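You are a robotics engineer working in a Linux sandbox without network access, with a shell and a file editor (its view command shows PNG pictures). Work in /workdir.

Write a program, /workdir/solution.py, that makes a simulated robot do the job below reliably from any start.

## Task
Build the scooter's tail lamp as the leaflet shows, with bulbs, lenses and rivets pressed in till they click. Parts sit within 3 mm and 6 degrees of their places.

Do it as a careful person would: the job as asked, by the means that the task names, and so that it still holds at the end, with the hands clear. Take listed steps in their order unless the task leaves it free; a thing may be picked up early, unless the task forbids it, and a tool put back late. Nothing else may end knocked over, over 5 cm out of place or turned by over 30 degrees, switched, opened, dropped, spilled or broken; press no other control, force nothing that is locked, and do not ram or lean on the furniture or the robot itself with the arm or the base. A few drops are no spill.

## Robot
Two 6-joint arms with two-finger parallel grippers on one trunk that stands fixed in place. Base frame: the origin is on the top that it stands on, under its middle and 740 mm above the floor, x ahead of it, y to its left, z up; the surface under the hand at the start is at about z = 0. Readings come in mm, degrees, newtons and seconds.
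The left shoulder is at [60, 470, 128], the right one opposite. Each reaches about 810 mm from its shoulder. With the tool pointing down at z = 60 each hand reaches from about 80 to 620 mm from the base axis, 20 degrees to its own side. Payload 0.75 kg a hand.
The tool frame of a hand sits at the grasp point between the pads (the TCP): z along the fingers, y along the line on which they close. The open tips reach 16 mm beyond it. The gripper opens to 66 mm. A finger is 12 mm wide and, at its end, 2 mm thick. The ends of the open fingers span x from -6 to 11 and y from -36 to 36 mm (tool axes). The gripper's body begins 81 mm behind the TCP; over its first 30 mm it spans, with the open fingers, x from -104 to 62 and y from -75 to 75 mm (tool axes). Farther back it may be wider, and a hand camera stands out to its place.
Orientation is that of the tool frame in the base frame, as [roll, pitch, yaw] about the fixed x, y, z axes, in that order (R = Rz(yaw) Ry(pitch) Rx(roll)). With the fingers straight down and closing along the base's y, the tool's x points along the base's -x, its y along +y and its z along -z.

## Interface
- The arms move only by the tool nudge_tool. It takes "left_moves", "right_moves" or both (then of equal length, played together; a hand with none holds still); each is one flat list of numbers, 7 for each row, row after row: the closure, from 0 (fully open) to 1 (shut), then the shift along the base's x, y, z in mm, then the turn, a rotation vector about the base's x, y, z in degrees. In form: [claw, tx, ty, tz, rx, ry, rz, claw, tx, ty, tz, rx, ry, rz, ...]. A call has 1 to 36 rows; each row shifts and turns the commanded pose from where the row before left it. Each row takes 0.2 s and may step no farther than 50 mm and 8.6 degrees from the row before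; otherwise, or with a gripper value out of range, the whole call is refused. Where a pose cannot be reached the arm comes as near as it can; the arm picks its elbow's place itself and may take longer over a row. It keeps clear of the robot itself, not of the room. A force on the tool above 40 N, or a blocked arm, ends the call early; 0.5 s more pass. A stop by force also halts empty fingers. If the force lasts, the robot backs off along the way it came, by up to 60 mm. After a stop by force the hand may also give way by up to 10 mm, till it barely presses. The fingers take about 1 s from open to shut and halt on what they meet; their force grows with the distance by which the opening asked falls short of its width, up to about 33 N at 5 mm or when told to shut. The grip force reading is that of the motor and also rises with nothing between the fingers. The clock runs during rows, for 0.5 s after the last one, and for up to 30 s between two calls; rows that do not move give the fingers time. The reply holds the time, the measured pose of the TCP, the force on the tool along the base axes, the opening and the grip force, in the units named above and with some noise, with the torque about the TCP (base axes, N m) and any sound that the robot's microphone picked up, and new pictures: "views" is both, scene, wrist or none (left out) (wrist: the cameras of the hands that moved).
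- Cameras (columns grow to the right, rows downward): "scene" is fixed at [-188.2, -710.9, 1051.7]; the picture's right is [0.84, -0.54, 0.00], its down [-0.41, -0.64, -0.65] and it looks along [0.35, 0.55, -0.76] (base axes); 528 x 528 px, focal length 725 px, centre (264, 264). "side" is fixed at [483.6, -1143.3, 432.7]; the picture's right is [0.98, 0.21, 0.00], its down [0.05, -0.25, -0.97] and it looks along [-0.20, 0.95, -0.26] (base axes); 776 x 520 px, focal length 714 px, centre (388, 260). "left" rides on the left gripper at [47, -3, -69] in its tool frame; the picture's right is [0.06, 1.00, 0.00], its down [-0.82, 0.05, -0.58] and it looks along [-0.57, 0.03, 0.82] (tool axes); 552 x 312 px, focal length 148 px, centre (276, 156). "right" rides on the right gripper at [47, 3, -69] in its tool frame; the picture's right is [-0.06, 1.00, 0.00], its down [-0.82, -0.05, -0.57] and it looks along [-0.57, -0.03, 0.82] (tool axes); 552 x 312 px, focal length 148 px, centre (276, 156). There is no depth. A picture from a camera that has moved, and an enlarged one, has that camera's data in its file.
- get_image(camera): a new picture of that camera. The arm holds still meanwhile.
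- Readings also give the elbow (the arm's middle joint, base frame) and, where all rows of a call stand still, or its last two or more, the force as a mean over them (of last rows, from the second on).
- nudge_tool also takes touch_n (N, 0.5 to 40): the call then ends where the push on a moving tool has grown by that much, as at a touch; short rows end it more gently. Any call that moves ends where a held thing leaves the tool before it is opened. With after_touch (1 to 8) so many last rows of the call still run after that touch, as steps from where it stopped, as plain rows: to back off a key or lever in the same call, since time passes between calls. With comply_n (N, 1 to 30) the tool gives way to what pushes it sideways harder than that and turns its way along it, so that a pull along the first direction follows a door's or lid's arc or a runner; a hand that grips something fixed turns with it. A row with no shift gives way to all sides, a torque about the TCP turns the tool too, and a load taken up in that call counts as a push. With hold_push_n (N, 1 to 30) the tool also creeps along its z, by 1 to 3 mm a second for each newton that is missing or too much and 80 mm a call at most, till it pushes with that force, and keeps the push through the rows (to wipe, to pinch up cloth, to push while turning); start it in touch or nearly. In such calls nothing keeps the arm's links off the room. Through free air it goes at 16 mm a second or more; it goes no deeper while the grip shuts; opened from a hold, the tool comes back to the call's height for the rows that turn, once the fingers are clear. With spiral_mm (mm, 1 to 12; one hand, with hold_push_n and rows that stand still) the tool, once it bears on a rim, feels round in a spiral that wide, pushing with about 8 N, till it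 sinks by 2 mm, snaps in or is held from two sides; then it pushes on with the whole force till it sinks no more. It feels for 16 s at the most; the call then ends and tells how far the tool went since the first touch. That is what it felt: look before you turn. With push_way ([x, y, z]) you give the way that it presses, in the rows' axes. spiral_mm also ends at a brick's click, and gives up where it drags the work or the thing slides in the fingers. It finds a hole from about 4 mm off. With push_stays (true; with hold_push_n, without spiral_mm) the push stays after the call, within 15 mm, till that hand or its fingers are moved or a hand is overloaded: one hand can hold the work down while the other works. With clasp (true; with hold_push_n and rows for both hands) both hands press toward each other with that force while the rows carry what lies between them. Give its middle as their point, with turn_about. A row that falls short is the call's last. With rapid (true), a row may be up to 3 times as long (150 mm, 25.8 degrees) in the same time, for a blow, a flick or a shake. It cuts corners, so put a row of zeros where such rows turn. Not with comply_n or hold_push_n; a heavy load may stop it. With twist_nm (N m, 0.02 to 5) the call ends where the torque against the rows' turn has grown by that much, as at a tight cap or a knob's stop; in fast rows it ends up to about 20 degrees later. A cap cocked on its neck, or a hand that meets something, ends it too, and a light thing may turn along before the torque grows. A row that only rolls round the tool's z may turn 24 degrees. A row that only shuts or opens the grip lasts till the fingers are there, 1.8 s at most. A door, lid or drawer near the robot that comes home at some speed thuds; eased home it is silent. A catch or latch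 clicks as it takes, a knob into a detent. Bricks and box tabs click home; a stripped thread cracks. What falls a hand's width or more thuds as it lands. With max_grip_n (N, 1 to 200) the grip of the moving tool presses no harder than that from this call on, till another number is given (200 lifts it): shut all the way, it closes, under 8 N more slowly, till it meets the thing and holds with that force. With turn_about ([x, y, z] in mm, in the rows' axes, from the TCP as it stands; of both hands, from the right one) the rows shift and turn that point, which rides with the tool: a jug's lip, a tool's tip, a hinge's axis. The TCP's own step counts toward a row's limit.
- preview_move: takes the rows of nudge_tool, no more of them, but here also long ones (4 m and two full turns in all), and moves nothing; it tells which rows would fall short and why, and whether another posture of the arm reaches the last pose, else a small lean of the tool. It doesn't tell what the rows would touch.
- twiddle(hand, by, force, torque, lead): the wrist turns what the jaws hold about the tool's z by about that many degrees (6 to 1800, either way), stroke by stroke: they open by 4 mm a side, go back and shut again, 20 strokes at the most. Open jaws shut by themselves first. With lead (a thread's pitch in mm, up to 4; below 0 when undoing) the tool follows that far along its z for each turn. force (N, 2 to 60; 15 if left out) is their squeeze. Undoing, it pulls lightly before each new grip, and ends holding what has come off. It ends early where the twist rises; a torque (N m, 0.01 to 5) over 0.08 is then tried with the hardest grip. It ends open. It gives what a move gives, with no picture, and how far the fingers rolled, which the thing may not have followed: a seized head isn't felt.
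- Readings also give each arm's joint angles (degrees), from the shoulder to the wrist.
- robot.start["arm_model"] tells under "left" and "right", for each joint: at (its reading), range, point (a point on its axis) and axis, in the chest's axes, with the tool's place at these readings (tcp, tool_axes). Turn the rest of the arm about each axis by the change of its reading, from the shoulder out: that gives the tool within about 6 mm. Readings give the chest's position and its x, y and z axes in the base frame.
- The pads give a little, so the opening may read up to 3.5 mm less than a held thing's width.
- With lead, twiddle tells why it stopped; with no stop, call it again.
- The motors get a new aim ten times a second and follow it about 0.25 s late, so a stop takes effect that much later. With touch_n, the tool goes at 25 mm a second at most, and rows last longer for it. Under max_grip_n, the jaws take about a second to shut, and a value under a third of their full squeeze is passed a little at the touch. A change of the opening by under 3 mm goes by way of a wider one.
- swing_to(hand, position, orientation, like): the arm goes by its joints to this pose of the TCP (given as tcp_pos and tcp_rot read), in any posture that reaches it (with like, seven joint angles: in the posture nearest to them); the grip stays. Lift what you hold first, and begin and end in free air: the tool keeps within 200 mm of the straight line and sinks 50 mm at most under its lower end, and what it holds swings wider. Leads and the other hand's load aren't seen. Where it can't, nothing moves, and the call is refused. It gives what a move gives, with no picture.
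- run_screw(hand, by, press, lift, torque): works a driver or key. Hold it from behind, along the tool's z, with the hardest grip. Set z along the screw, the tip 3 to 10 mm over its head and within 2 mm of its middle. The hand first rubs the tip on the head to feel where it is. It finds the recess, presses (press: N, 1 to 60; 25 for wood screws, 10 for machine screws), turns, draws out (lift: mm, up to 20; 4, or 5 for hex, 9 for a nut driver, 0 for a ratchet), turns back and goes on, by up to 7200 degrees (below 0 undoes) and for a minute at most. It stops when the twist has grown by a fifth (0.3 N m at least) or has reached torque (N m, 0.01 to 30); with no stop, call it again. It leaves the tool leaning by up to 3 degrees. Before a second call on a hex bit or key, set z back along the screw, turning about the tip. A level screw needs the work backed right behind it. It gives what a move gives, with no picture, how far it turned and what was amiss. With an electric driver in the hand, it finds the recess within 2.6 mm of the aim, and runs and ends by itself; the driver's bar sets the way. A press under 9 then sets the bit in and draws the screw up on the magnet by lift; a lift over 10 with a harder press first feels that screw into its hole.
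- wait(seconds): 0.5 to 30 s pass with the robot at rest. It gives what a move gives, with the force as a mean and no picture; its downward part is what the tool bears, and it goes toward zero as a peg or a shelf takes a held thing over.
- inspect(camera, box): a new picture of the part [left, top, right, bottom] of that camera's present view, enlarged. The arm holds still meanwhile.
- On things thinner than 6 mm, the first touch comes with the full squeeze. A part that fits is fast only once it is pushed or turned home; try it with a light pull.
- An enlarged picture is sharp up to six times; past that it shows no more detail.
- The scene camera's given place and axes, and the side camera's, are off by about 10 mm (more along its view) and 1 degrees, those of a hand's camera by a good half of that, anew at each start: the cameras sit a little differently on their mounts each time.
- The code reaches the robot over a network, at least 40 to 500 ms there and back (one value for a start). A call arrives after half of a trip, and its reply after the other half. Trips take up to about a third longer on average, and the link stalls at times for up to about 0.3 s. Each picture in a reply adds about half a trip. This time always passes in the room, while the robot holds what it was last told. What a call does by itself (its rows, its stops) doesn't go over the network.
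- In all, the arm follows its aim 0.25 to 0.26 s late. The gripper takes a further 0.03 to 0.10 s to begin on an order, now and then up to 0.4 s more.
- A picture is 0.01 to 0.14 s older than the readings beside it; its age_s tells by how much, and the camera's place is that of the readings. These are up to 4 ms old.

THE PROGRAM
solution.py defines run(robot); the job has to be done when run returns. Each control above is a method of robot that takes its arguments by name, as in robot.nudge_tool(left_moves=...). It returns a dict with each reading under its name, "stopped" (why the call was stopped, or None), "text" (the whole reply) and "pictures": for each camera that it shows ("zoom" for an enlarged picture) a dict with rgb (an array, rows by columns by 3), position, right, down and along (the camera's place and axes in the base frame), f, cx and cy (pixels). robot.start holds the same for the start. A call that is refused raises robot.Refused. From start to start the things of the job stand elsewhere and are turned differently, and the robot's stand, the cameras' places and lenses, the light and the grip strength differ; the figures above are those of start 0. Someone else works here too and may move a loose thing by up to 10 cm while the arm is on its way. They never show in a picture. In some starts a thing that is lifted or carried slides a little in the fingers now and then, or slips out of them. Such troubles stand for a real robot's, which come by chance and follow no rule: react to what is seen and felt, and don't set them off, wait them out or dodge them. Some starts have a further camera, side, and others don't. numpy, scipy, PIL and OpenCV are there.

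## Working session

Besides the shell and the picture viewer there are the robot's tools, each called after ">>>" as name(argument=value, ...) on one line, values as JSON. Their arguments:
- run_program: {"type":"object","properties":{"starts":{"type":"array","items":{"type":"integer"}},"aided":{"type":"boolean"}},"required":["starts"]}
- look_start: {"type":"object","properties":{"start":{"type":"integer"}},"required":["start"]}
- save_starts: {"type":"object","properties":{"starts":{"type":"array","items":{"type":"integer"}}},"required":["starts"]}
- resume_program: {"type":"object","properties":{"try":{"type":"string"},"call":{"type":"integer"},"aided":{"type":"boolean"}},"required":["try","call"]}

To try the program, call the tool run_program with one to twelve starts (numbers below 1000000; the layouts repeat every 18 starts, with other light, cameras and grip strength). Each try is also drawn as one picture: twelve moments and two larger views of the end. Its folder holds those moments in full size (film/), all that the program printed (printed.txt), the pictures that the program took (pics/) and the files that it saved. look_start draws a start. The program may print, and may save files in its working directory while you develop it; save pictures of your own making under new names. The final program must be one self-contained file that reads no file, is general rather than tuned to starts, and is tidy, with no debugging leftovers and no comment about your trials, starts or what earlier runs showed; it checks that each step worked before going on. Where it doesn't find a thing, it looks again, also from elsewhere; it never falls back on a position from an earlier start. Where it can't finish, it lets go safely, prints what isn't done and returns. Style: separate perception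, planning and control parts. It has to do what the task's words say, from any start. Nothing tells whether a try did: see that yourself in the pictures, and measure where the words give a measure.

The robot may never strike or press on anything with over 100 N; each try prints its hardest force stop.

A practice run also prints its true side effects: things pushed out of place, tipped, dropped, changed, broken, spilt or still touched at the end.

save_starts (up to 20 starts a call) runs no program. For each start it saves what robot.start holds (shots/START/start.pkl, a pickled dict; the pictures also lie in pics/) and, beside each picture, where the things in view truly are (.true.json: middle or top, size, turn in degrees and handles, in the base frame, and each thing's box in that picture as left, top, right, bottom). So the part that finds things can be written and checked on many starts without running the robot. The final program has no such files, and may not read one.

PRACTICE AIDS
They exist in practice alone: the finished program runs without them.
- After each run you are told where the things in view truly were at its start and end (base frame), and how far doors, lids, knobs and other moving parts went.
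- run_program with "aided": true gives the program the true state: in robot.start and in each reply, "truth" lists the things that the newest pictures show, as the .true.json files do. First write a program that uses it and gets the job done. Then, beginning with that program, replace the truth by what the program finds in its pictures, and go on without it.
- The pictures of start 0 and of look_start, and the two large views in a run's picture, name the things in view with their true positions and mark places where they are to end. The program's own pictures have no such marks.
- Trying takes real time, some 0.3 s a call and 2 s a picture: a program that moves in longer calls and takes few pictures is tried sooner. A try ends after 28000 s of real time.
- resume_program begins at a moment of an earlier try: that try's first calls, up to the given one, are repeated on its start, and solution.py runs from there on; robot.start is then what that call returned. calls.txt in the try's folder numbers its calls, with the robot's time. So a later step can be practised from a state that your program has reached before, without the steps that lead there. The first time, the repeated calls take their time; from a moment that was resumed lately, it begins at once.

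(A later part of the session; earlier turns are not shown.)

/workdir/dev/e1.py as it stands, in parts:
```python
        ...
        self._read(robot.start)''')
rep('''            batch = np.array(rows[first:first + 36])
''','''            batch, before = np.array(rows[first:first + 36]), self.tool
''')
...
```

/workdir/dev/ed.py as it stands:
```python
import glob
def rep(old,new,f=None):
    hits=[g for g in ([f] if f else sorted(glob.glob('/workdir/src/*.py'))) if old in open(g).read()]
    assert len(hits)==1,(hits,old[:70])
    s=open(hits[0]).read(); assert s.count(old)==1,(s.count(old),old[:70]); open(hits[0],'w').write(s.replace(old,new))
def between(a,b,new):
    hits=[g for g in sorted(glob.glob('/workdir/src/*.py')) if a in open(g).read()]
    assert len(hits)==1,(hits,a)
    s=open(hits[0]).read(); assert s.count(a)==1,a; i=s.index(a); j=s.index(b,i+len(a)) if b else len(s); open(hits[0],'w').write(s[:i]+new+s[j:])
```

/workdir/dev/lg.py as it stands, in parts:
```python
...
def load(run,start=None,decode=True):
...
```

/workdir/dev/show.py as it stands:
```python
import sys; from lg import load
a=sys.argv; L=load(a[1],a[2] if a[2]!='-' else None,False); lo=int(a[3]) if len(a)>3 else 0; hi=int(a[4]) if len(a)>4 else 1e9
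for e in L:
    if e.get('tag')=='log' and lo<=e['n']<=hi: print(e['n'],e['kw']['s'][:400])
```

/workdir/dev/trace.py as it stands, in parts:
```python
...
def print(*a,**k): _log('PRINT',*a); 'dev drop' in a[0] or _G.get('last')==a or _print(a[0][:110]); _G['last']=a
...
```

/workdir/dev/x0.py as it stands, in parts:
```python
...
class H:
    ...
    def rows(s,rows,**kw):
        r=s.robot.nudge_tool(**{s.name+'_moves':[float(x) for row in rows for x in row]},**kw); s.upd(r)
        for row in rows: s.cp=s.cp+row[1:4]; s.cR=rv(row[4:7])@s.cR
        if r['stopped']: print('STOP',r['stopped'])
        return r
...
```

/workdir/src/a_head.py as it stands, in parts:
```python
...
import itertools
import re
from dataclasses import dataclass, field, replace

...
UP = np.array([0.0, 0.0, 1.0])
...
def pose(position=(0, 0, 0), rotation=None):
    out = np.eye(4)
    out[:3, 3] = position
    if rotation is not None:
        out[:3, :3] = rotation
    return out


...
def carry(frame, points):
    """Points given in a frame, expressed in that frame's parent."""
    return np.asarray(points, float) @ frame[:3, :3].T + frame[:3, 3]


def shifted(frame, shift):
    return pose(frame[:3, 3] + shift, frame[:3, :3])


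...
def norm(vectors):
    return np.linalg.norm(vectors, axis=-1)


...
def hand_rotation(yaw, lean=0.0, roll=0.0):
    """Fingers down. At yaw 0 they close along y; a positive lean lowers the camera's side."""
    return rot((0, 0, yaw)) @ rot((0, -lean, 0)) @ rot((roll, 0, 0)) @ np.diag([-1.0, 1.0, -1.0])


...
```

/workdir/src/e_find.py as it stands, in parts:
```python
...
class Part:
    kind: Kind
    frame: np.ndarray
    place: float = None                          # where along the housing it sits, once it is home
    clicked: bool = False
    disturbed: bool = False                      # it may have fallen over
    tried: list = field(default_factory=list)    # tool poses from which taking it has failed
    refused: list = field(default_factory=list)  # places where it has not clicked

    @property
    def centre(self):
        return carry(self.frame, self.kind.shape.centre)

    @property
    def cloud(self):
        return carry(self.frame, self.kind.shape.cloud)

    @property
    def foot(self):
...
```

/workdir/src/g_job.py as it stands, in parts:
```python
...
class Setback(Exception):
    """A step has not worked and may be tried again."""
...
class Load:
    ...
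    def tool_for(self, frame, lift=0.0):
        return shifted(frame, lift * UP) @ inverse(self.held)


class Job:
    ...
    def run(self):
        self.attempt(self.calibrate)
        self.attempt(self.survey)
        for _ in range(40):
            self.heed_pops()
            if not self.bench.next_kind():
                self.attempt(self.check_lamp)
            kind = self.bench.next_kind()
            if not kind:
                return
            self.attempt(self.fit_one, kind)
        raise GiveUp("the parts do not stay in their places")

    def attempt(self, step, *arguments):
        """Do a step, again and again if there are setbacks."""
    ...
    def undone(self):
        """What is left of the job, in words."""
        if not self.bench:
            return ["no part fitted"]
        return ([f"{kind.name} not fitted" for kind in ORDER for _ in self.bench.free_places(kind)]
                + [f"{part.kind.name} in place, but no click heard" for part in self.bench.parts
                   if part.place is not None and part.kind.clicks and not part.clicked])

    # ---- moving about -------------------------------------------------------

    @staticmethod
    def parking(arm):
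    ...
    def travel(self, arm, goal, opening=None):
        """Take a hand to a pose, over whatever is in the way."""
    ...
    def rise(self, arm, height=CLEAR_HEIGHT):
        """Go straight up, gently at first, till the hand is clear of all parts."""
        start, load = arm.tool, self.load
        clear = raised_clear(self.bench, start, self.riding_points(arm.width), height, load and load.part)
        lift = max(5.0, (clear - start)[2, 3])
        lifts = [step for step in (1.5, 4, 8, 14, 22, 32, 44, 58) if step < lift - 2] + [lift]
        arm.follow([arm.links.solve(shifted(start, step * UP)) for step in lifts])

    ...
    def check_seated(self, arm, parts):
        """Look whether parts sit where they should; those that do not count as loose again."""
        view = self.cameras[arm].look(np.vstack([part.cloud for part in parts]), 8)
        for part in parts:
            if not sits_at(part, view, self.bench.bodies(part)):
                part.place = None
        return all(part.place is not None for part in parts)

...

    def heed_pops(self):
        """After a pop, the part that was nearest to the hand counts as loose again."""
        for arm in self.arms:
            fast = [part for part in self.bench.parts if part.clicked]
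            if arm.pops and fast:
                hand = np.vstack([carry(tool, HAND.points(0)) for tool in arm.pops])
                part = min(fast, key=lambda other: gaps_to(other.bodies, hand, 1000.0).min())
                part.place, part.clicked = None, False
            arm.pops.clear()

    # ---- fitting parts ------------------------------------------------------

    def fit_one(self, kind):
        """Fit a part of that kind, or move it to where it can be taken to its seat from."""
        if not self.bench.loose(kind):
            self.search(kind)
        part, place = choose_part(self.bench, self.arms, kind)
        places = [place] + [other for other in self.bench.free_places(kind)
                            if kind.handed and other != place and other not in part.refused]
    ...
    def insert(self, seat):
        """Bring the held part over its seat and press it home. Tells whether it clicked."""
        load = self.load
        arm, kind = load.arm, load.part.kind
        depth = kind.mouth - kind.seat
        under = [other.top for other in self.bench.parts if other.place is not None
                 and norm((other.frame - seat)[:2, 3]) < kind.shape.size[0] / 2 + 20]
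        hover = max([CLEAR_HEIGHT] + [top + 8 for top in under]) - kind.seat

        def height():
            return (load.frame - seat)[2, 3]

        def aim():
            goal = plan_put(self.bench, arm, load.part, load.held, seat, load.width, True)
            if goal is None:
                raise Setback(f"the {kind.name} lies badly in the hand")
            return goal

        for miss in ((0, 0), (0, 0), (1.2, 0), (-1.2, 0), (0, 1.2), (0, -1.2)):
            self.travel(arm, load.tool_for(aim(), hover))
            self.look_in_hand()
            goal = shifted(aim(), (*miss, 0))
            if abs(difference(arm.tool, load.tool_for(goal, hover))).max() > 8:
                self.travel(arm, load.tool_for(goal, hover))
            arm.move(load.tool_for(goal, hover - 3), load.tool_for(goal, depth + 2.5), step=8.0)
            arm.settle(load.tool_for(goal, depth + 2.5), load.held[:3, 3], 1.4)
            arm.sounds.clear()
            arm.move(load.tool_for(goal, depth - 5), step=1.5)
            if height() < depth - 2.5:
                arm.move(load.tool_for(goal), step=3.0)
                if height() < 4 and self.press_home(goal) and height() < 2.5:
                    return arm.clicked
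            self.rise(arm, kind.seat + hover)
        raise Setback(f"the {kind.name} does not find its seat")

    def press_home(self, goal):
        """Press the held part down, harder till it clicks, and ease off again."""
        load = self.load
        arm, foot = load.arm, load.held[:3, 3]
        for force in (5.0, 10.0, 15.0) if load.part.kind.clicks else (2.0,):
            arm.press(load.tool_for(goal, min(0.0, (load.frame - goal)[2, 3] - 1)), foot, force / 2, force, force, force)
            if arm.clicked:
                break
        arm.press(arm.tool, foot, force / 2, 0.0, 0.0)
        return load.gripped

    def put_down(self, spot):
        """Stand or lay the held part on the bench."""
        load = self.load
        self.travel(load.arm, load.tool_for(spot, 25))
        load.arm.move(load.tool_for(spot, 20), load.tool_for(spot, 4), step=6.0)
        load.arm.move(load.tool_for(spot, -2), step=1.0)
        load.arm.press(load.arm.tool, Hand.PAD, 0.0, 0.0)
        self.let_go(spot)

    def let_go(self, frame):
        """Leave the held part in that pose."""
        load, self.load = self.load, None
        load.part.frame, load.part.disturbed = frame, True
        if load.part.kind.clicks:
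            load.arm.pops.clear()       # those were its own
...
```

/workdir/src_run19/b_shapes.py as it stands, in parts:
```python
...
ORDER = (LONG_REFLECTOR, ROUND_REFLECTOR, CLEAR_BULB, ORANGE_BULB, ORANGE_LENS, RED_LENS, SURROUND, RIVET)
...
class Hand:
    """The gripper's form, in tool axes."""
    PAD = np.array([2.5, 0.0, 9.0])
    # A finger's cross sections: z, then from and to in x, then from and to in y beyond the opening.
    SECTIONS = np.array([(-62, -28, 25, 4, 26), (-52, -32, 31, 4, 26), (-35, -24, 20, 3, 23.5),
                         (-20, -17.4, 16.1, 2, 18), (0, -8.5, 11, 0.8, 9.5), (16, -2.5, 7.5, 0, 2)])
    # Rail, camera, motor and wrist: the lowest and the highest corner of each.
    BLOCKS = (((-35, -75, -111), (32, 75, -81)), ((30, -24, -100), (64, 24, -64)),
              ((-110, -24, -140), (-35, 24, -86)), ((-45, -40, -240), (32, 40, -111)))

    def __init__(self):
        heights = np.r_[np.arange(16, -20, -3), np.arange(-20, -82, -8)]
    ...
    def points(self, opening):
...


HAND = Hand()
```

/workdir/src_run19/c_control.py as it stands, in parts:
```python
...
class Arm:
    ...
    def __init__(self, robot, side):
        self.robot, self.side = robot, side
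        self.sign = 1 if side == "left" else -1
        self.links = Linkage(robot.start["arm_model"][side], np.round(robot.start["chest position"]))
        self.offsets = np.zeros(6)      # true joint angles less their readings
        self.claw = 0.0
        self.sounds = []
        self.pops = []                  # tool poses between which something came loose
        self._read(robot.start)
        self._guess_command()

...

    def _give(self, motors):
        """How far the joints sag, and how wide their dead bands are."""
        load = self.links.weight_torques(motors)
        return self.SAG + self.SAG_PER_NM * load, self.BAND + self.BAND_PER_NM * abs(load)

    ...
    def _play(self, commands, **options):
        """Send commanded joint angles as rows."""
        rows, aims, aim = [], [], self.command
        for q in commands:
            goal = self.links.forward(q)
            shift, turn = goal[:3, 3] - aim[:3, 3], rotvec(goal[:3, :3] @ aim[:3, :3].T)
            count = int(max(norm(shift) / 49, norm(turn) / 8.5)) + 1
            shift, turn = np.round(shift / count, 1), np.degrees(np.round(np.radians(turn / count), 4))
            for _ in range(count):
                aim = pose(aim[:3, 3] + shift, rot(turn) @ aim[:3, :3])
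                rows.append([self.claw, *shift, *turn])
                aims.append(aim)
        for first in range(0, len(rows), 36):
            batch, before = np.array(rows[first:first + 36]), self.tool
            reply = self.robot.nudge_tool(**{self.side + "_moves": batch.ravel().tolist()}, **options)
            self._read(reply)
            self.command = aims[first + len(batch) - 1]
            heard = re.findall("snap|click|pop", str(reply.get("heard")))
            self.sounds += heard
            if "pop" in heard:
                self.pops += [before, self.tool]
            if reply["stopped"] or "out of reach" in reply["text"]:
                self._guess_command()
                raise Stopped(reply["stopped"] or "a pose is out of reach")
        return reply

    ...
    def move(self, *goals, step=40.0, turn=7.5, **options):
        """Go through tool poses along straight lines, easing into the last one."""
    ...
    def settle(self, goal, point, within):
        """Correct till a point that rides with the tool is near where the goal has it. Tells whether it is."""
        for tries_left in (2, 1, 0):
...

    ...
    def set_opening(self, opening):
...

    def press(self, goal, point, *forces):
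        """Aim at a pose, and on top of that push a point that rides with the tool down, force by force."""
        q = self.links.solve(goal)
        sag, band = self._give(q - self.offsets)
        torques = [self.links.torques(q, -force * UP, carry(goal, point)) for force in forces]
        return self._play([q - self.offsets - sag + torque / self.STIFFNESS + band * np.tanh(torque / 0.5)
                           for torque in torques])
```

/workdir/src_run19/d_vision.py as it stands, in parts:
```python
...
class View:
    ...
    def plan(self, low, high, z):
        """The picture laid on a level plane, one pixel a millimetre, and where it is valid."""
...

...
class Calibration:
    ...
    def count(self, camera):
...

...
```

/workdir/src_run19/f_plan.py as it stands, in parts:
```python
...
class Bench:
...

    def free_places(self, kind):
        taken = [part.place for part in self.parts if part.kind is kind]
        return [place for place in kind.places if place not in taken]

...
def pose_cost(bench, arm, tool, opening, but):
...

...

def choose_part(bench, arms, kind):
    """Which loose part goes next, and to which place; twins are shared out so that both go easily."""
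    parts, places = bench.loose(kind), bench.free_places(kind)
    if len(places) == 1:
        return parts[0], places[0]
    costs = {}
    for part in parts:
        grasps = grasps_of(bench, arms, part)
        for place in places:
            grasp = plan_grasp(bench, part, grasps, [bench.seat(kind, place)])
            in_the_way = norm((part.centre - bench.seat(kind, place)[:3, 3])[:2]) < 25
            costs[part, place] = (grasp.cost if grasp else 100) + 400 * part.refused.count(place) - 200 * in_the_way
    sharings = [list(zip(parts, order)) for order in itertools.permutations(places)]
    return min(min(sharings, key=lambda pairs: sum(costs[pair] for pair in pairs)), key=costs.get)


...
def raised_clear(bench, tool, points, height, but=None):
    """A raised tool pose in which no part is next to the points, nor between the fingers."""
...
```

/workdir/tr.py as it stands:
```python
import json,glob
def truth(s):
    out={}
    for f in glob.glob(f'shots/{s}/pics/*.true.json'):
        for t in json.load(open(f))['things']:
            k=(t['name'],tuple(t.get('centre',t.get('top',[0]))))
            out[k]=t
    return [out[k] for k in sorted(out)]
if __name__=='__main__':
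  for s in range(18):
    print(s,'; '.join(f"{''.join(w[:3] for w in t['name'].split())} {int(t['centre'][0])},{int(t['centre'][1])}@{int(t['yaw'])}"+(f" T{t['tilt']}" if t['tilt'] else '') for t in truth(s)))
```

```bash
cd /workdir && ./build final; ./py dev/show.py 21 82 | tail -32 | cut -c1-140; ./py dev/rp.py 21 82 281 305 | cut -c1-170
```

```text
236 took left 287 263 24 lean 10 cost 3.6 w 44.8
239 inhand -0.0 -0.1 -0.9 -0.1 0.2 -0.3 sup 0.79/0.79/0.79#1
244 pressed red lens err 0.1 -0.0 1.3 u 0 uv 0.1 0.0 left ['snap']
247 sits red lens sup 0.86/0.86/0.86#1
247 == surround
250 locate 0.2 0.2 0.1 0.0 -0.0 -0.1 z -1.0 like 0.77 sup 0.86/0.86/0.86#2
252 took right 464 -85 6 lean 10 cost 7.6 w 54.1
255 inhand -0.1 0.1 -0.3 0.3 0.2 -0.1 sup 0.89/0.89/0.89#1
260 pressed surround err -0.4 0.4 0.6 u 0 uv 0.4 0.4 right []
263 sits surround sup 0.85/0.85/0.85#1
263 == rivet
265 locate -0.1 0.2 -0.2 0.0 -0.0 -0.0 z -0.8 like 0.88 sup 0.90/0.90/0.90#2
267 took right 437 -303 11 lean 10 cost 7.3 w 14.2
270 inhand 0.5 0.1 0.2 0.1 0.1 -0.0 sup 0.88/0.88/0.88#1
275 pressed rivet err 0.4 0.1 0.3 u -117 uv -0.4 0.1 right ['snap']
278 sits rivet sup 0.93/0.93/0.93#1
278 == rivet
281 locate -0.6 1.0 -0.9 -0.0 0.0 0.0 z -0.7 like 0.94 sup 0.95/0.95/0.95#2
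283 took left 360 -83 11 lean 20 cost 8.0 w 14.2
286 inhand 0.2 -0.1 -0.4 0.1 -0.0 -0.1 sup 0.98/0.98/0.98#1
294 pressed rivet err -0.2 0.8 1.1 u 117 uv -0.2 -0.8 left ['snap', 'pop']
296 inhand 0.0 -0.1 0.2 0.0 0.0 -0.0 sup 0.92/0.92/0.92#1
301 pressed rivet err -0.1 0.1 0.9 u 117 uv -0.1 -0.1 left ['snap', 'pop']
304 sits rivet sup 0.95/0.95/0.95#1
306 sits surround sup 0.87/0.87/0.87#1
306 sits red lens sup 0.65/0.65/0.65#1
306 sits orange lens sup 0.83/0.83/0.83#1
306 sits orange lens sup 0.84/0.84/0.84#1
306 sits rivet sup 0.91/0.91/0.91#1
306 sits rivet sup 0.88/0.88/0.88#1
307 PRINT Not done: rivet in place, but no click heard
307 cpu 62
281     locate -0.6 1.0 -0.9 -0.0 0.0 0.0 z -0.7 like 0.94 sup 0.95/0.95/0.95#2
282 l 14 sum [  0.1  -0.7 -42.7] pad [359.7 -81.2  21.1] w 30.7 F [-1.  3. -1.] q [-59.  61.  40.  -7.  62.  19.]  
283 l 3 sum [0. 0. 0.] pad [359.7 -81.4  21.4] w 14.2 F [-1.  1. -0.] q [-59.  61.  40.  -7.  62.  19.]  
283     took left 360 -83 11 lean 20 cost 8.0 w 14.2
284 l 10 sum [-1.6  2.9 57. ] pad [360.  -81.5  79.6] w 14.2 F [ 4. -5.  1.] q [-59.  59.  33.  -7.  71.  18.]  
285 l 18 sum [-96.  155.7  -9.6] pad [264.4  77.3  79.2] w 14.2 F [ 0. -1. -1.] q [-57.  22.  94. -16.  50.  43.]  
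286     inhand 0.2 -0.1 -0.4 0.1 -0.0 -0.1 sup 0.98/0.98/0.98#1
287 l 8 sum [  0.5  -0.7 -22.3] pad [265.   78.5  57.3] w 14.2 F [-2.  2. -2.] q [-57.  24.  96. -16.  46.  44.]  
288 l 2 sum [0. 0. 0.] pad [266.   76.9  58.4] w 14.2 F [-0.  1.  0.] q [-57.  24.  96. -16.  46.  44.]  
289 l 8 sum [ 0.1 -0.2 -7.5] pad [265.2  77.1  50.7] w 14.2 F [ 0. -1.  0.] q [-57.  25.  97. -17.  45.  45.]  
290 l 4 sum [ 0.1  0.  -3.2] pad [265.9  76.6  47.9] w 14.2 F [-1.  2.  2.] q [-57.  25.  97. -17.  44.  45.]  
291 l 4 sum [ -4.2   6.4 -12.9] pad [265.8  76.8  47.4] w 14.2 F [ 1.  0. 10.] q [-57.  25.  97. -17.  44.  45.]  
292 l 4 sum [-2.4  3.9 -6.2] pad [265.8  77.   47.3] w 14.2 F [ 2. -2. 14.] q [-57.  25.  97. -17.  44.  45.]  
293 l 4 sum [-2.5  3.8 -5.9] pad [266.   77.2  47.2] w 14.2 F [ 2. -4. 16.] q [-57.  25.  97. -17.  44.  45.] snap 
294 l 3 sum [  9.5 -13.7  25.7] pad [266.3  76.7  47.6] w 14.2 F [-1.  0.  3.] q [-57.  25.  97. -17.  44.  45.] pop 
294     pressed rivet err -0.2 0.8 1.1 u 117 uv -0.2 -0.8 left ['snap', 'pop']
295 l 8 sum [-1.   0.2 31.9] pad [265.7  76.8  79.3] w 14.2 F [ 0.  0. -1.] q [-57.  22.  94. -16.  50.  43.]  
296     inhand 0.0 -0.1 0.2 0.0 0.0 -0.0 sup 0.92/0.92/0.92#1
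297 l 8 sum [  0.5  -0.4 -21.7] pad [265.6  77.   56.5] w 14.2 F [ 0.  1. -1.] q [-57.  24.  96. -17.  46.  44.]  
298 l 7 sum [ 0.1 -0.1 -7.5] pad [266.3  76.9  50.4] w 14.2 F [ 2. -1.  0.] q [-57.  25.  97. -17.  45.  45.]  
299 l 4 sum [ 0.1 -0.1 -3.2] pad [265.5  76.5  47.8] w 14.2 F [-0.  1.  2.] q [-57.  25.  97. -17.  44.  45.]  
300 l 4 sum [ -4.2   6.5 -12.9] pad [265.7  76.9  47.2] w 14.2 F [ 0. -0.  7.] q [-57.  25.  97. -17.  44.  45.] snap 
301 l 3 sum [ 4.2 -6.4 13.4] pad [265.7  76.8  47.5] w 14.2 F [ 1. -2. -6.] q [-57.  25.  97. -17.  44.  45.] pop 
301     pressed rivet err -0.1 0.1 0.9 u 117 uv -0.1 -0.1 left ['snap', 'pop']
302 l 3 sum [0. 0. 0.] pad [265.9  76.7  47.7] w 22.2 F [-0.  0.  0.] q [-57.  25.  97. -17.  44.  45.]  
303 l 8 sum [-0.2  0.3 27.9] pad [265.6  76.4  75. ] w 22.2 F [ 1. -2. -0.] q [-57.  23.  95. -16.  49.  44.]  
304     sits rivet sup 0.95/0.95/0.95#1
305 l 19 sum [ 16.5 -80.2 142.6] pad [280.5 -11.3 212.2] w 65.8 F [ 1. -1.  0.] q [-62.  45.  30.  -8. 100. -62.]  
```

```bash
cd /workdir && ./py dev/show.py 21 86 | grep -B2 -A5 "PRINT Set\|find" | cut -c1-200; ./py dev/show.py 21 93 | grep -B2 -A4 "PRINT Set" | cut -c1-200
```

```text
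46 housing 266.3 -38.0 0.1 90.1 [10, 10]
73 find 13 views want 13 got 13 []
73 == long reflector
76 locate 0.5 -0.2 -0.6 0.0 0.0 -0.0 z 0.8 like 0.82 sup 0.77/0.79/0.79#2
78 took right 350 -21 11 lean 10 cost 4.9 w 34.6
81 inhand -0.7 -0.1 -0.6 0.9 -0.0 0.0 sup 0.76/0.76/0.76#1
86 pressed long reflector err 0.2 0.2 0.5 u -0 uv -0.2 0.2 right []
--
189 == orange lens
192 locate None sup 0.00/0.08/0.03#63
192 PRINT Setback: the orange lens is not where it was
192 == orange lens
194 locate 0.2 -0.9 2.0 0.0 -0.0 0.0 z -0.2 like 0.96 sup 0.93/0.93/0.90#2
196 took left 217 114 24 lean 20 cost 4.6 w 44.4
199 inhand -0.3 -0.0 -0.3 0.0 0.4 -0.2 sup 0.94/0.94/0.94#1
206 pressed orange lens err -0.3 0.0 0.1 u 76 uv -0.3 -0.2 left ['snap']
209 sits orange lens sup 0.97/0.97/0.97#1
209 == orange lens
213 find 2 views want 1 got 1 [('orange lens', '319 304 23', '0', '1.00')]
215 locate 0.2 0.1 1.5 -0.0 -0.0 0.0 z 0.3 like 0.85 sup 0.95/0.95/0.95#2
217 took left 319 304 24 lean 20 cost 4.2 w 44.4
220 inhand -1.1 -0.1 -0.4 -0.1 -0.1 0.1 sup 0.82/0.82/0.82#1
227 pressed orange lens err -0.2 0.4 0.2 u -76 uv -0.1 -0.4 left ['snap']
230 sits orange lens sup 0.86/0.86/0.86#1
--
276 == rivet
279 locate None sup 0.37/0.45/0.39#87
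279 PRINT Setback: the rivet is not where it was
279 == rivet
283 find 2 views want 1 got 1 [('rivet', '174 -333 12', '0', '0.95')]
286 locate 0.8 0.1 0.8 0.0 -0.0 0.0 z 0.9 like 0.92 sup 0.93/0.93/0.93#2
288 took right 175 -333 13 lean 10 cost 10.2 w 14.3
291 inhand -0.3 -0.1 -0.0 0.0 0.1 0.0 sup 0.88/0.88/0.88#1
296 pressed rivet err 0.4 -0.2 0.7 u -117 uv 0.4 0.2 right ['snap']
299 sits rivet sup 0.93/0.93/0.93#1
73 == long reflector
76 locate None sup 0.06/0.37/0.16#86
76 PRINT Setback: the long reflector is not where it was
76 == long reflector
80 find 2 views want 1 got 1 [('long reflector', '140 -21 9', '0', '0.94')]
83 locate 0.5 1.6 -1.0 0.0 -0.0 0.4 z -1.9 like 0.92 sup 0.92/0.92/0.92#2
85 took left 140 -19 8 lean 10 cost 6.0 w 35.0
```

```bash
cd /workdir && cat > /tmp/p.py <<'E'
import sys,glob,re,collections,numpy as np; from lg import load
D=collections.defaultdict(list)
for d in sorted(glob.glob('runs/0*')):
    r,s=int(d[5:8]),int(d.split('start')[-1]); k=None
    if r<13: continue
    L=load(r,s,False); N=[e for e in L if e['name']=='nudge_tool']; idx={e['n']:i for i,e in enumerate(N)}
    for e in L:
        if e.get('tag')=='log':
            t=e['kw']['s']
            if t.startswith('=='): k=t[3:]
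            if t.startswith('pressed') and 'snap' in t and r>=15:
                i=idx[e['n']]; side=[x for x in('left','right') if x+'_moves' in N[i]['kw']][0]
                j=i-1; n=0
                while len(N[j]['kw'][side+'_moves'])==28 and np.abs(np.reshape(N[j]['kw'][side+'_moves'],(-1,7))[-1,1:4]).max()<.2 and np.reshape(N[j]['kw'][side+'_moves'],(-1,7))[:,3].sum()<-4.6: j-=1;n+=1
                D[k].append((n,N[i-1]['r'][side+'_ft_force'][2],N[i]['r'][side+'_ft_force'][2],N[i]['r'][side+'_tcp_pos'][2]-N[i-1]['r'][side+'_tcp_pos'][2],'pop' in t,side[0]))
        if e['name']=='nudge_tool' and 'pop' in str(e['r'].get('heard')): print(r,s,e['n'],k,len(list(e['kw'].values())[0])//7,e['r'].get('heard'))
for k,v in D.items():
    a=np.array([x[:4] for x in v],float); print(k,len(v),'presses',np.bincount(a[:,0].astype(int)),'F',np.percentile(a[:,1],[0,50,100]),'after',np.percentile(a[:,2],[0,10,50,100]),'dz',np.percentile(a[:,3],[0,50,90,100]).round(1))
print([x for x in D['rivet'] if x[0]>1 or x[2]<-3 or x[3]>.35])
E
./py /tmp/p.py
```

```text
14 45 329 rivet 3 pop
14 45 330 rivet 21 pop
17 47 311 orange lens 3 pop
17 47 335 orange lens 3 pop
17 49 299 red lens 10 pop
17 52 257 rivet 15 pop
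18 44 294 orange bulb 3 pop
18 49 446 red lens 10 pop
18 49 448 red lens 5 pop
18 49 470 red lens 10 pop
18 49 472 red lens 6 pop
18 49 477 red lens 7 pop
18 49 487 red lens 7 pop
18 49 491 red lens 25 pop
18 49 497 red lens 7 pop
18 49 521 red lens 6 pop, pop
18 49 526 red lens 6 pop
18 49 536 red lens 6 pop
18 49 570 red lens 7 pop
18 49 575 red lens 6 pop
18 49 585 red lens 6 pop
18 49 590 red lens 6 pop
18 49 595 red lens 6 pop
18 49 619 red lens 6 pop, pop
18 49 624 red lens 6 pop
18 49 634 red lens 6 pop
18 49 668 red lens 7 pop, pop
18 49 673 red lens 6 pop
18 49 683 red lens 6 pop
18 49 717 red lens 6 pop
18 49 722 red lens 6 pop
18 49 732 red lens 6 pop
18 49 742 red lens 6 pop
21 81 247 surround 7 pop
21 81 259 red lens 10 pop
21 82 294 rivet 3 pop
21 82 301 rivet 3 pop
21 89 239 red lens 9 pop
clear bulb 72 presses [ 0 72] F [ 5.3   9.55 12.6 ] after [-6.   -4.3  -2.45  3.8 ] dz [-0.1  0.1  0.1  0.4]
orange bulb 70 presses [ 0 70] F [ 2.1   9.65 13.4 ] after [-5.6 -4.5 -1.   3.6] dz [-0.1  0.   0.1  0.4]
orange lens 69 presses [ 0 69] F [ 4.2  8.3 12.3] after [-6.7  -4.42 -1.6   2.9 ] dz [-0.1  0.   0.1  0.1]
red lens 33 presses [ 0 33] F [ 7.   9.5 13.4] after [-6.2  -4.94 -1.1   3.8 ] dz [-0.1  0.   0.1  0.1]
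rivet 65 presses [ 0 64  0  1] F [ 6.5  9.4 15.4] after [-5.9  -4.36 -0.8   3.8 ] dz [-0.1  0.1  0.1  0.4]
[(1, 9.2, -3.1, -0.09999999999999432, False, 'r'), (1, 11.2, -5.9, 0.10000000000000142, False, 'r'), (1, 8.0, -3.1, 0.09999999999999432, False, 'l'), (1, 8.3, -4.3, 0.0, False, 'r'), (1, 9.4, -5.6, 0.10000000000000142, False, 'r'), (1, 12.1, -5.4, 0.0, False, 'r'), (1, 8.7, -4.3, 0.0, False, 'r'), (1, 7.7, -3.1, 0.0, False, 'r'), (1, 12.8, -5.6, 0.0, False, 'r'), (1, 13.1, -3.7, 0.0, False, 'r'), (1, 8.9, -3.1, 0.0, False, 'l'), (1, 9.2, -3.9, 0.10000000000000142, False, 'r'), (3, 15.4, 2.6, 0.3999999999999986, True, 'l'), (1, 7.0, -5.8, 0.29999999999999716, True, 'l'), (1, 6.9, -4.4, 0.09999999999999432, False, 'r'), (1, 11.3, -3.8, 0.10000000000000142, False, 'r'), (1, 10.6, -4.6, 0.10000000000000142, False, 'l')]
```

```bash
cd /workdir && ./py dev/rp.py 21 81 239 272 | cut -c1-140; echo; ./py dev/rp.py 21 89 222 250 | cut -c1-140
```

```text
239     locate 0.4 0.1 -0.1 -0.0 0.0 -0.1 z 2.2 like 0.72 sup 0.82/0.84/0.84#2
240 r 13 sum [  1.1   1.4 -53.3] pad [460.  -41.4  12. ] w 66.0 F [-1. -0. -1.] q [ 45.  61.  40.   8.  71. -45.]  
241 r 3 sum [0. 0. 0.] pad [460.3 -42.1  12.3] w 54.1 F [-1. -1.  0.] q [ 45.  61.  40.   8.  71. -45.]  
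241     took right 461 -41 9 lean 10 cost 7.6 w 54.1
242 r 10 sum [-2.1 -2.2 55.6] pad [461.  -40.8  69.9] w 54.1 F [ 2.  3. -1.] q [ 45.  59.  32.   8.  80. -44.]  
243 r 18 sum [-203.8    0.5   28.2] pad [256.4 -41.6 102.2] w 54.1 F [ 0.  1. -1.] q [ 63.  30.  76.   6.  63. -27.]  
244     inhand 0.5 -0.1 -0.6 0.2 0.1 -0.1 sup 0.88/0.88/0.88#1
245 r 7 sum [  0.2   0.9 -17.9] pad [259.1 -43.   82.9] w 54.1 F [-0. -1. -2.] q [ 63.  31.  78.   6.  60. -27.]  
246 r 2 sum [0. 0. 0.] pad [259.4 -41.6  83.1] w 54.1 F [1. 1. 0.] q [ 63.  31.  78.   6.  60. -27.]  
247 r 7 sum [ 0.1  0.1 -7.5] pad [258.7 -42.   76.6] w 54.1 F [-1. -0. -0.] q [ 63.  32.  79.   6.  59. -27.] pop 
248 r 13 sum [  0.4   0.5 -31.9] pad [258.9 -41.9  45.8] w 54.1 F [-2.  0. -1.] q [ 63.  34.  82.   6.  54. -28.]  
249 r 4 sum [-1.8 -3.8 -9.8] pad [258.9 -41.9  45.4] w 54.1 F [0. 1. 3.] q [ 63.  34.  82.   7.  54. -28.]  
250 r 3 sum [ 1.9  3.6 10.5] pad [258.9 -41.9  45.5] w 54.1 F [-0. -2. -0.] q [ 63.  34.  82.   7.  54. -28.]  
250     pressed surround err 0.1 0.0 0.8 u 0 uv -0.1 0.0 right ['pop']
251 r 3 sum [0. 0. 0.] pad [258.3 -41.5  45.8] w 63.2 F [-0. -1. -0.] q [ 63.  34.  82.   7.  54. -28.]  
252 r 10 sum [-1.4 -0.4 54. ] pad [258.6 -41.2  99.4] w 63.2 F [ 1.  1. -0.] q [ 63.  31.  77.   6.  62. -27.]  
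253     sits surround sup 0.91/0.91/0.91#1
253     == red lens
254 r 19 sum [  25.8 -394.7  113.2] pad [ 276.3 -432.   221.4] w 66.0 F [-0.  0.  0.] q [ 10. -15. 104.   1.  89.  12.]  
255 l 19 sum [ -24.1 -480.5 -101.6] pad [258.1 -41.  108.9] w 59.8 F [-1.  2. -1.] q [-68.  46.  50.  -2.  74.  22.]  
256     locate -0.9 0.3 -0.6 0.9 -0.6 -0.2 z 34.2 like 0.90 sup 0.99/0.99/0.99#1
257 l 12 sum [  0.5  -2.3 -49.7] pad [259.7 -41.3  58.9] w 59.8 F [ 0.  0. -0.] q [-67.  49.  55.  -3.  67.  23.]  
258 l 3 sum [0. 0. 0.] pad [259.  -41.2  58.7] w 44.9 F [0. 1. 0.] q [-68.  48.  55.  -3.  67.  23.]  
258     took left 259 -42 58 lean 10 cost 8.9 w 44.9
259 l 10 sum [-0.4  2.2 52.7] pad [259.8 -42.9 111.2] w 44.9 F [ 1. -3.  0.] q [-68.  47.  47.  -3.  76.  22.] pop 
260 l 7 sum [-0.1  1.2 -0.6] pad [259.  -39.3 109.8] w 44.9 F [-0.  0. -1.] q [-68.  46.  50.  -2.  74.  22.]  
261     inhand 0.4 -0.0 -1.8 -0.3 -0.5 0.2 sup 0.74/0.74/0.74#1
262 l 10 sum [  0.3  -1.6 -42.7] pad [259.3 -40.1  72.8] w 44.9 F [-2.  5. -1.] q [-68.  47.  54.  -3.  69.  22.]  
263 l 10 sum [ 0.  -0.2 -7.5] pad [260.5 -43.   72.4] w 44.9 F [ 1. -0.  6.] q [-68.  47.  55.  -3.  67.  22.]  
264 l 9 sum [ 1.2 -1.1 48.8] pad [260.7 -43.1 106.6] w 44.9 F [ 1. -4. -1.] q [-68.  46.  50.  -2.  73.  21.]  
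265 l 7 sum [-1.4  2.1 -0.3] pad [258.9 -41.5 109.6] w 44.9 F [ 1. -2. -2.] q [-68.  46.  49.  -3.  75.  22.]  
266     inhand -0.0 0.0 -0.1 -0.1 1.3 0.1 sup 0.78/0.78/0.78#1
267 l 10 sum [  0.2  -0.6 -41.1] pad [261.6 -41.5  72.6] w 44.9 F [-0. -1.  0.] q [-67.  46.  56.  -3.  66.  22.]  
268 l 11 sum [ 0.  -0.1 -7.5] pad [262.1 -42.4  72.6] w 44.9 F [-1.  1.  6.] q [-67.  46.  57.  -3.  65.  23.]  
269 l 9 sum [ 2.7 -0.6 48.9] pad [261.7 -42.6 110.7] w 44.9 F [ 0.  1. -0.] q [-67.  45.  52.  -3.  71.  22.]  
270 l 7 sum [-2.9  1.6 -0.3] pad [259.3 -41.4 109.4] w 44.9 F [ 1. -3. -0.] q [-67.  46.  50.  -3.  73.  22.]  
271     inhand 0.1 0.0 -0.1 -0.0 1.6 0.0 sup 0.69/0.70/0.69#52
272 l 10 sum [  1.3  -0.7 -41.1] pad [262.2 -42.2  72.7] w 44.9 F [-1. -1.  2.] q [-67.  46.  58.  -4.  64.  23.]  

222 l 2 sum [0. 0. 0.] pad [262.   37.1  69.6] w 44.5 F [ 1. -0. -1.] q [-65.  32.  80.   1.  57.  -9.]  
223 l 8 sum [ 0.1 -0.1 -7.6] pad [260.7  36.   61.4] w 44.5 F [ 0. -2. -1.] q [-66.  33.  81.   1.  55.  -9.]  
224 l 3 sum [ 0.  -0.1 -3.3] pad [261.4  36.4  60.4] w 44.5 F [ 1. -0. -0.] q [-65.  33.  81.   1.  55.  -9.]  
225 l 4 sum [ -2.8   6.  -14.6] pad [261.   36.1  59. ] w 44.5 F [ 1. -2.  7.] q [-66.  33.  81.   1.  55.  -9.] snap 
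226 l 3 sum [ 2.9 -6.5 14.8] pad [261.   36.1  59. ] w 44.5 F [-0. -1. -2.] q [-66.  33.  81.   1.  55.  -9.]  
226     pressed orange lens err -0.6 -0.1 0.1 u 76 uv -0.6 -0.2 left ['snap']
227 l 3 sum [0. 0. 0.] pad [261.1  35.9  59.1] w 52.4 F [ 0. -1. -0.] q [-66.  33.  81.   1.  55.  -9.]  
228 l 10 sum [-0.5  1.  48.4] pad [261.8  35.  107.3] w 52.4 F [ 1. -2.  0.] q [-65.  30.  76.   1.  62.  -8.]  
229     sits orange lens sup 0.97/0.97/0.97#1
229     == red lens
230 l 21 sum [ 88.7  18.2 -32.5] pad [349.6  55.5  73.4] w 59.5 F [-1.  1. -0.] q [-51.  45.  57. -10.  79.  98.]  
231     locate -0.4 0.1 0.1 -0.0 -0.0 -0.0 z -0.2 like 0.83 sup 0.71/0.72/0.72#2
232 l 12 sum [  0.6  -1.2 -49. ] pad [349.3  53.3  25.7] w 59.5 F [ 1. -2. -1.] q [-51.  48.  61. -11.  71. 100.]  
233 l 3 sum [0. 0. 0.] pad [349.3  54.   25.6] w 44.9 F [-0. -0.  0.] q [-51.  48.  61. -11.  72.  99.]  
233     took left 349 54 24 lean 10 cost 3.6 w 44.9
234 l 10 sum [-1.2  1.6 59.3] pad [348.2  55.4  83. ] w 44.9 F [-1.  3. -2.] q [-51.  45.  56. -10.  81.  98.]  
235 l 18 sum [-89.1 -93.5  28. ] pad [258.3 -38.8 109.2] w 44.9 F [-1.  3. -1.] q [-67.  45.  50.  -4.  75.  21.]  
236     inhand 0.2 0.1 -1.1 0.3 0.2 0.2 sup 0.83/0.83/0.83#1
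237 l 10 sum [  0.5  -1.5 -40.6] pad [261.  -39.8  69.1] w 44.9 F [-1.  0. -0.] q [-67.  46.  56.  -4.  67.  21.]  
238 l 8 sum [ 0.1 -0.3 -7.5] pad [260.9 -40.1  64.8] w 44.9 F [ 0. -2.  2.] q [-67.  47.  56.  -4.  67.  21.] snap 
239 l 9 sum [-0.7  0.9 47.8] pad [260.8 -39.5 108. ] w 44.9 F [-1.  3. -2.] q [-67.  45.  51.  -4.  74.  20.] pop 
240 l 7 sum [ 0.   0.5 -0.7] pad [261.9 -39.5 108.2] w 44.9 F [-1.  2. -1.] q [-67.  45.  50.  -4.  74.  20.]  
241     inhand 1.1 0.0 5.2 -0.2 0.2 0.2 sup 0.86/0.86/0.86#1
242 l 10 sum [  0.5  -1.1 -34.3] pad [262.4 -38.4  72.9] w 44.9 F [ 0. -1. -0.] q [-67.  46.  55.  -4.  68.  21.]  
243 l 2 sum [0. 0. 0.] pad [261.  -39.1  73.2] w 44.9 F [ 1. -3. -1.] q [-67.  46.  55.  -5.  68.  21.]  
244 l 7 sum [ 0.1 -0.2 -7.5] pad [261.  -39.9  66.6] w 44.9 F [ 0.  1. -1.] q [-67.  46.  56.  -4.  67.  21.]  
245 l 4 sum [ 0.  -0.1 -3.3] pad [260.7 -39.9  64.8] w 44.9 F [ 1. -4. -3.] q [-67.  46.  56.  -5.  66.  21.] snap 
246 l 4 sum [ -2.1   5.5 -18.2] pad [260.6 -40.   64.8] w 44.9 F [ 2. -4. 10.] q [-67.  46.  57.  -5.  66.  21.]  
247 l 3 sum [ 1.9 -5.8 19.5] pad [260.7 -39.9  64.8] w 44.9 F [ 2. -2. -1.] q [-67.  46.  57.  -5.  66.  21.]  
247     pressed red lens err -0.5 -0.2 1.3 u 0 uv -0.5 0.2 left ['snap']
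248 l 3 sum [0. 0. 0.] pad [260.1 -39.8  64.7] w 52.0 F [ 1. -2. -0.] q [-67.  46.  57.  -5.  66.  21.]  
249 l 9 sum [-1.   1.5 42.5] pad [260.2 -40.6 107.8] w 52.0 F [ 1. -2. -0.] q [-67.  45.  52.  -4.  73.  21.]  
250     sits red lens sup 0.87/0.87/0.87#1
250     == surround
```

```bash
cd /workdir && cat > /tmp/p.py <<'E'
import sys,glob,re,collections,numpy as np; from lg import load
C=collections.Counter(); ex={}
for d in sorted(glob.glob('runs/0*')):
    r,s=int(d[5:8]),int(d.split('start')[-1])
    try: L=load(r,s,False)
    except Exception as e: continue
    bal=0
    for e in L:
        h=e['r'].get('heard')
        if h: C[e['name'],h]+=1; ex[h]=(r,s,e['n']); bal+=h.count('snap')-h.count('pop')
    if r>=13: print(f'{r}:{s}={bal}',end=' ')
print(); print(C); print(ex)
L=load(21,81,False); print([e for e in L if e['n']==247 and e['name']=='nudge_tool'][0]['r']['text'][-700:])
E
./py /tmp/p.py
```

```text
13:19=0 13:22=0 13:27=0 13:28=0 13:29=0 13:30=0 13:32=0 13:33=0 14:36=9 14:37=9 14:45=8 14:48=8 15:38=5 15:39=1 15:40=9 15:41=9 15:42=5 15:43=9 15:46=9 15:51=1 16:15=0 17:44=8 17:47=9 17:49=9 17:50=9 17:52=8 17:53=9 17:57=9 17:69=9 18:44=9 18:47=3 18:49=4 18:52=3 19:54=9 19:55=9 19:56=9 19:58=9 19:59=9 19:60=9 19:61=9 19:62=9 20:67=9 20:70=9 20:75=0 21:105=9 21:81=8 21:82=8 21:83=9 21:84=9 21:86=9 21:89=9 21:93=9 
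Counter({('nudge_tool', 'snap'): 403, ('nudge_tool', 'pop'): 41, ('nudge_tool', 'pop, pop'): 3, ('nudge_tool', 'crash'): 1})
{'snap': (21, 93, 293), 'pop': (21, 89, 239), 'crash': (18, 47, 216), 'pop, pop': (18, 49, 668)}
p_rot: [178.7, 1.3, -178.7]
left_ft_force: [0.1, -0.7, 0.9]
left_wrist_torque: [-0.03, 0.01, -0.02]
left_width: 65.6
left_gripper_force: 0.0
left_joint angles: [10.7, -25.4, 0.0, 114.9, -1.6, 89.5, 12.0]
left_elbow: [-13.0, 484.0, 425.0]
right_tcp_pos: [260.3, -35.9, 85.1]
right_tcp_rot: [179.4, 11.8, -92.7]
right_ft_force: [-0.8, -0.3, -0.5]
right_wrist_torque: [0.01, 0.06, 0.03]
right_width: 54.1
right_gripper_force: 32.9
right_joint angles: [63.0, 20.6, 0.0, 90.4, 6.2, 58.7, -27.1]
right_elbow: [133.0, -325.9, 388.0]
right joints allow a turn about the tool's z of: [200.0, -140.0]
chest position: [0.0, -0.2, 128.0]
chest axes: [[1.0, 0.0, 0.0], [0.0, 1.0, 0.0], [0.0, 0.0, 1.0]]
heard: pop
```

```bash
cd /workdir && cat > /tmp/e.py <<'E'
from ed import *
rep('import re\n','')
rep('''        self.sounds = []
        self.pops = []                  # tool poses between which something came loose
''','''        self.snaps = self.pops = 0      # how often a part was heard to click home, and to come loose
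''')
between('''    @property
    def clicked(self):''','''    def _give(''','')
rep('''            batch, before = np.array(rows[first:first + 36]), self.tool
''','''            batch = np.array(rows[first:first + 36])
''')
between('''            heard = re.findall(''','''            if reply["stopped"] or''','''            heard = str(reply.get("heard"))
            self.snaps += heard.count("snap") + heard.count("click")
            self.pops += heard.count("pop")
''')
rep('''                           for torque in torques])
''','''                           for torque in torques])

    def press_home(self, goal, point, forces=(5.0, 10.0, 15.0)):
        """Press harder and harder till there is a click, and ease off again without pulling."""
        snaps = self.snaps
        for force in forces:
            height = (carry(self.tool, point) - carry(goal, point))[2]
            self.press(shifted(goal, min(0.0, height - 1) * UP), point, force / 2, force, force, force)
            if self.snaps > snaps:
                break
        self.press(self.tool, point, *np.linspace(0.7 * force, 0.6, 4), 0.6)
''')
rep('''    clicked: bool = False
''','''    clicked: bool = False                        # since it was last picked up
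''')
rep('''    def free_places(self, kind):''','''    def seated(self):
        return [part for part in self.parts if part.place is not None]

    def uncovered(self, part):
        return not any(other.top > part.top and abs(other.place - part.place) < other.kind.shape.size[0] / 2
                       for other in self.seated())

    def free_places(self, kind):''')
rep('''def choose_part(bench''','''def plan_push(bench, arms, part):
    """An arm and a tool pose for pressing on a part's top with the shut fingers, and the point that touches."""
    top, plans = np.r_[part.centre[:2], part.top], []
    for arm, yaw, lean in itertools.product(arms, range(0, 360, 15), (-20, -10, 0, 10, 20)):
        tip = Hand.TIP + (4 * np.sign(lean), 0, 0)
        tool = pose(top, hand_rotation(yaw, lean)) @ pose(-tip)
        plans.append((pose_cost(bench, arm, tool, 0, part) + abs(lean) / 10, arm, tool, tip))
    return min(plans, key=lambda plan: plan[0])[1:]


def choose_part(bench''')
rep('''    PAD = np.array([2.5, 0.0, 9.0])
''','''    PAD, TIP = np.array([2.5, 0.0, 9.0]), np.array([2.5, 0.0, 16.0])
''')
rep('''            self.heed_pops()
''','''            self.attempt(self.secure)
''')
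rep('''        return ([f"{kind.name} not fitted" for kind in ORDER for _ in self.bench.free_places(kind)]
                + [f"{part.kind.name} in place, but no click heard" for part in self.bench.parts
                   if part.place is not None and part.kind.clicks and not part.clicked])
''','''        return ([f"{kind.name} not fitted" for kind in ORDER for _ in self.bench.free_places(kind)]
                + ["a part is in its place but not clicked home"] * self.clicks_lacking())

    def clicks_lacking(self):
        """How many of the parts in their places have not clicked, or have popped loose again."""
        return sum(part.kind.clicks for part in self.bench.seated()) - sum(arm.snaps - arm.pops for arm in self.arms)
''')
between('''    def heed_pops(self):''','''    # ---- fitting parts''','')
rep('''        under = [other.top for other in self.bench.parts if other.place is not None
                 and norm((other.frame - seat)[:2, 3]) < kind.shape.size[0] / 2 + 20]
''','''        snaps, pops = arm.snaps, arm.pops
        under = [other.top for other in self.bench.seated()
                 if norm((other.frame - seat)[:2, 3]) < kind.shape.size[0] / 2 + 20]
''')
rep('''        def aim():''','''        def clicked():
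            return arm.snaps > snaps

        def aim():''')
between('''            arm.sounds.clear()
''','''    def put_down(self''','''            arm.move(load.tool_for(goal, depth - 5), step=1.5)
            if height() < depth - 2.5 and not clicked():
                arm.move(load.tool_for(goal), step=3.0)
            if isinstance(kind.shape, Lens) and arm.pops > pops and not clicked():
                raise Setback(f"a bulb may have come loose under the {kind.name}")
            if clicked() or height() < 4:
                gently = {} if kind.clicks and not clicked() else {"forces": (2.0,)}
                arm.press_home(load.tool_for(goal), load.held[:3, 3], **gently)
                if clicked() or (load.gripped and height() < 2.5):
                    return clicked()
            self.rise(arm, kind.seat + hover)
        raise Setback(f"the {kind.name} does not find its seat")

    def secure(self):
        """While a click is lacking, press on the parts that can be got at, the nearest to the hand first."""
        hand = (self.working or self.arms[0]).tool[:3, 3]
        for part in sorted(self.bench.seated(), key=lambda other: norm((other.centre - hand)[:2])):
            if self.clicks_lacking() > 0 and part.kind.clicks and self.bench.uncovered(part):
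                self.push(part)

    def push(self, part):
        """Press a part home with the fingertips, if it still sits in its place."""
        arm, tool, tip = plan_push(self.bench, self.arms, part)
        self.travel(arm, raised_clear(self.bench, tool, HAND.points(45), part.top + 18), 45)
        if self.check_seated(arm, [part]):
            arm.set_opening(1)
            arm.move(shifted(tool, 15 * UP), shifted(tool, 4 * UP), step=6.0)
            arm.settle(shifted(tool, 4 * UP), tip, 1.4)
            arm.move(shifted(tool, -1.5 * UP), step=1.0)
            arm.press_home(tool, tip)
            self.rise(arm, part.top + 18)

''')
E
./py /tmp/e.py; cat dev/res.py; grep -n "sounds\|\.clicked\|pops" src/*.py dev/trace.py dev/dry.py
```

```text
"""usage: res.py run start call -> prints python source that restores the state"""
from pre import *
import solution as S, base64, zlib
L=load(sys.argv[1],sys.argv[2],False); N=int(sys.argv[3])
st=dict(L[0]['r']); st['pictures']={k:{a:b for a,b in p.items() if a!='rgb'} for k,p in st['pictures'].items()}
cmd={};claw={};pairs={'left':[],'right':[]};vals=None
for e in L:
    if e.get('tag')=='calres': vals=e['kw']['values']
    if e['n']>N: break
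    kw=e['kw']
    if e['name']=='swing_to': cmd[kw['hand']]=S.pose(kw['position'],S.Rotation.from_euler('xyz',kw['orientation'],degrees=True).as_matrix())
    if e['name']=='nudge_tool':
        for k in cmd:
            for row in np.reshape(kw.get(k+'_moves',[]),(-1,7)): cmd[k]=S.pose(cmd[k][:3,3]+row[1:4],S.rot(row[4:])@cmd[k][:3,:3]); claw[k]=row[0]
            if k in e['r']['pictures']: pairs[k].append({k+'_tcp_pos':e['r'][k+'_tcp_pos'],k+'_tcp_rot':e['r'][k+'_tcp_rot'],'pictures':{k:{a:b for a,b in e['r']['pictures'][k].items() if a!='rgb'}}})
print('STATE=',base64.b64encode(zlib.compress(pickle.dumps((st,cmd,claw,pairs,vals)))))
print('''
def restore(robot):
    import base64,zlib
    st,cmd,claw,pairs,vals=_pk.loads(zlib.decompress(base64.b64decode(STATE)))
    for p in st['pictures'].values(): p['rgb']=np.zeros((int(2*p['cy']),int(2*p['cx']),3),np.uint8)
    robot=Rec(robot); robot.start=st; arms=[Arm(robot,s) for s in('left','right')]; cams=[HandCamera(robot,a) for a in arms]; r=robot.wait(seconds=.5)
    for a,c in zip(arms,cams):
        for p in pairs[a.side]: c.note_given_place(p)
        a._read(r); a.command=cmd[a.side]; a.command_known=True; a.claw=float(claw[a.side])
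    cal=Calibration(cams); cal.values=vals; cal._apply(vals)
    return robot,arms,cams,cal
''')
src/c_control.py:26:        self.snaps = self.pops = 0      # how often a part was heard to click home, and to come loose
src/c_control.py:84:            self.pops += heard.count("pop")
src/g_job.py:87:        return sum(part.kind.clicks for part in self.bench.seated()) - sum(arm.snaps - arm.pops for arm in self.arms)
src/g_job.py:236:        if self.bench.is_at(part, place) and part.clicked == kind.clicks:
src/g_job.py:249:        part.place, part.clicked = place, clicked
src/g_job.py:309:        part.clicked = False
src/g_job.py:318:        snaps, pops = arm.snaps, arm.pops
src/g_job.py:346:            if isinstance(kind.shape, Lens) and arm.pops > pops and not clicked():
src/g_job.py:389:            load.arm.pops.clear()       # those were its own
dev/trace.py:35:    l=j.load; e=(l.frame-goal)[:3,3]; T=l.arm.tool; y=T[:3,1]; _log('pressed',l.part.kind.name,'err',f1([e@np.cross(UP,y),e@y,e[2]]),'u',f0(carry(inverse(j.bench.housing),goal[:3,3])[0]),'uv',f1((e@j.bench.housing[:3,:3])[:2]),l.arm.side,l.arm.sounds)
dev/dry.py:19:    S.Load.gripped=True; S.Arm.clicked=True
```

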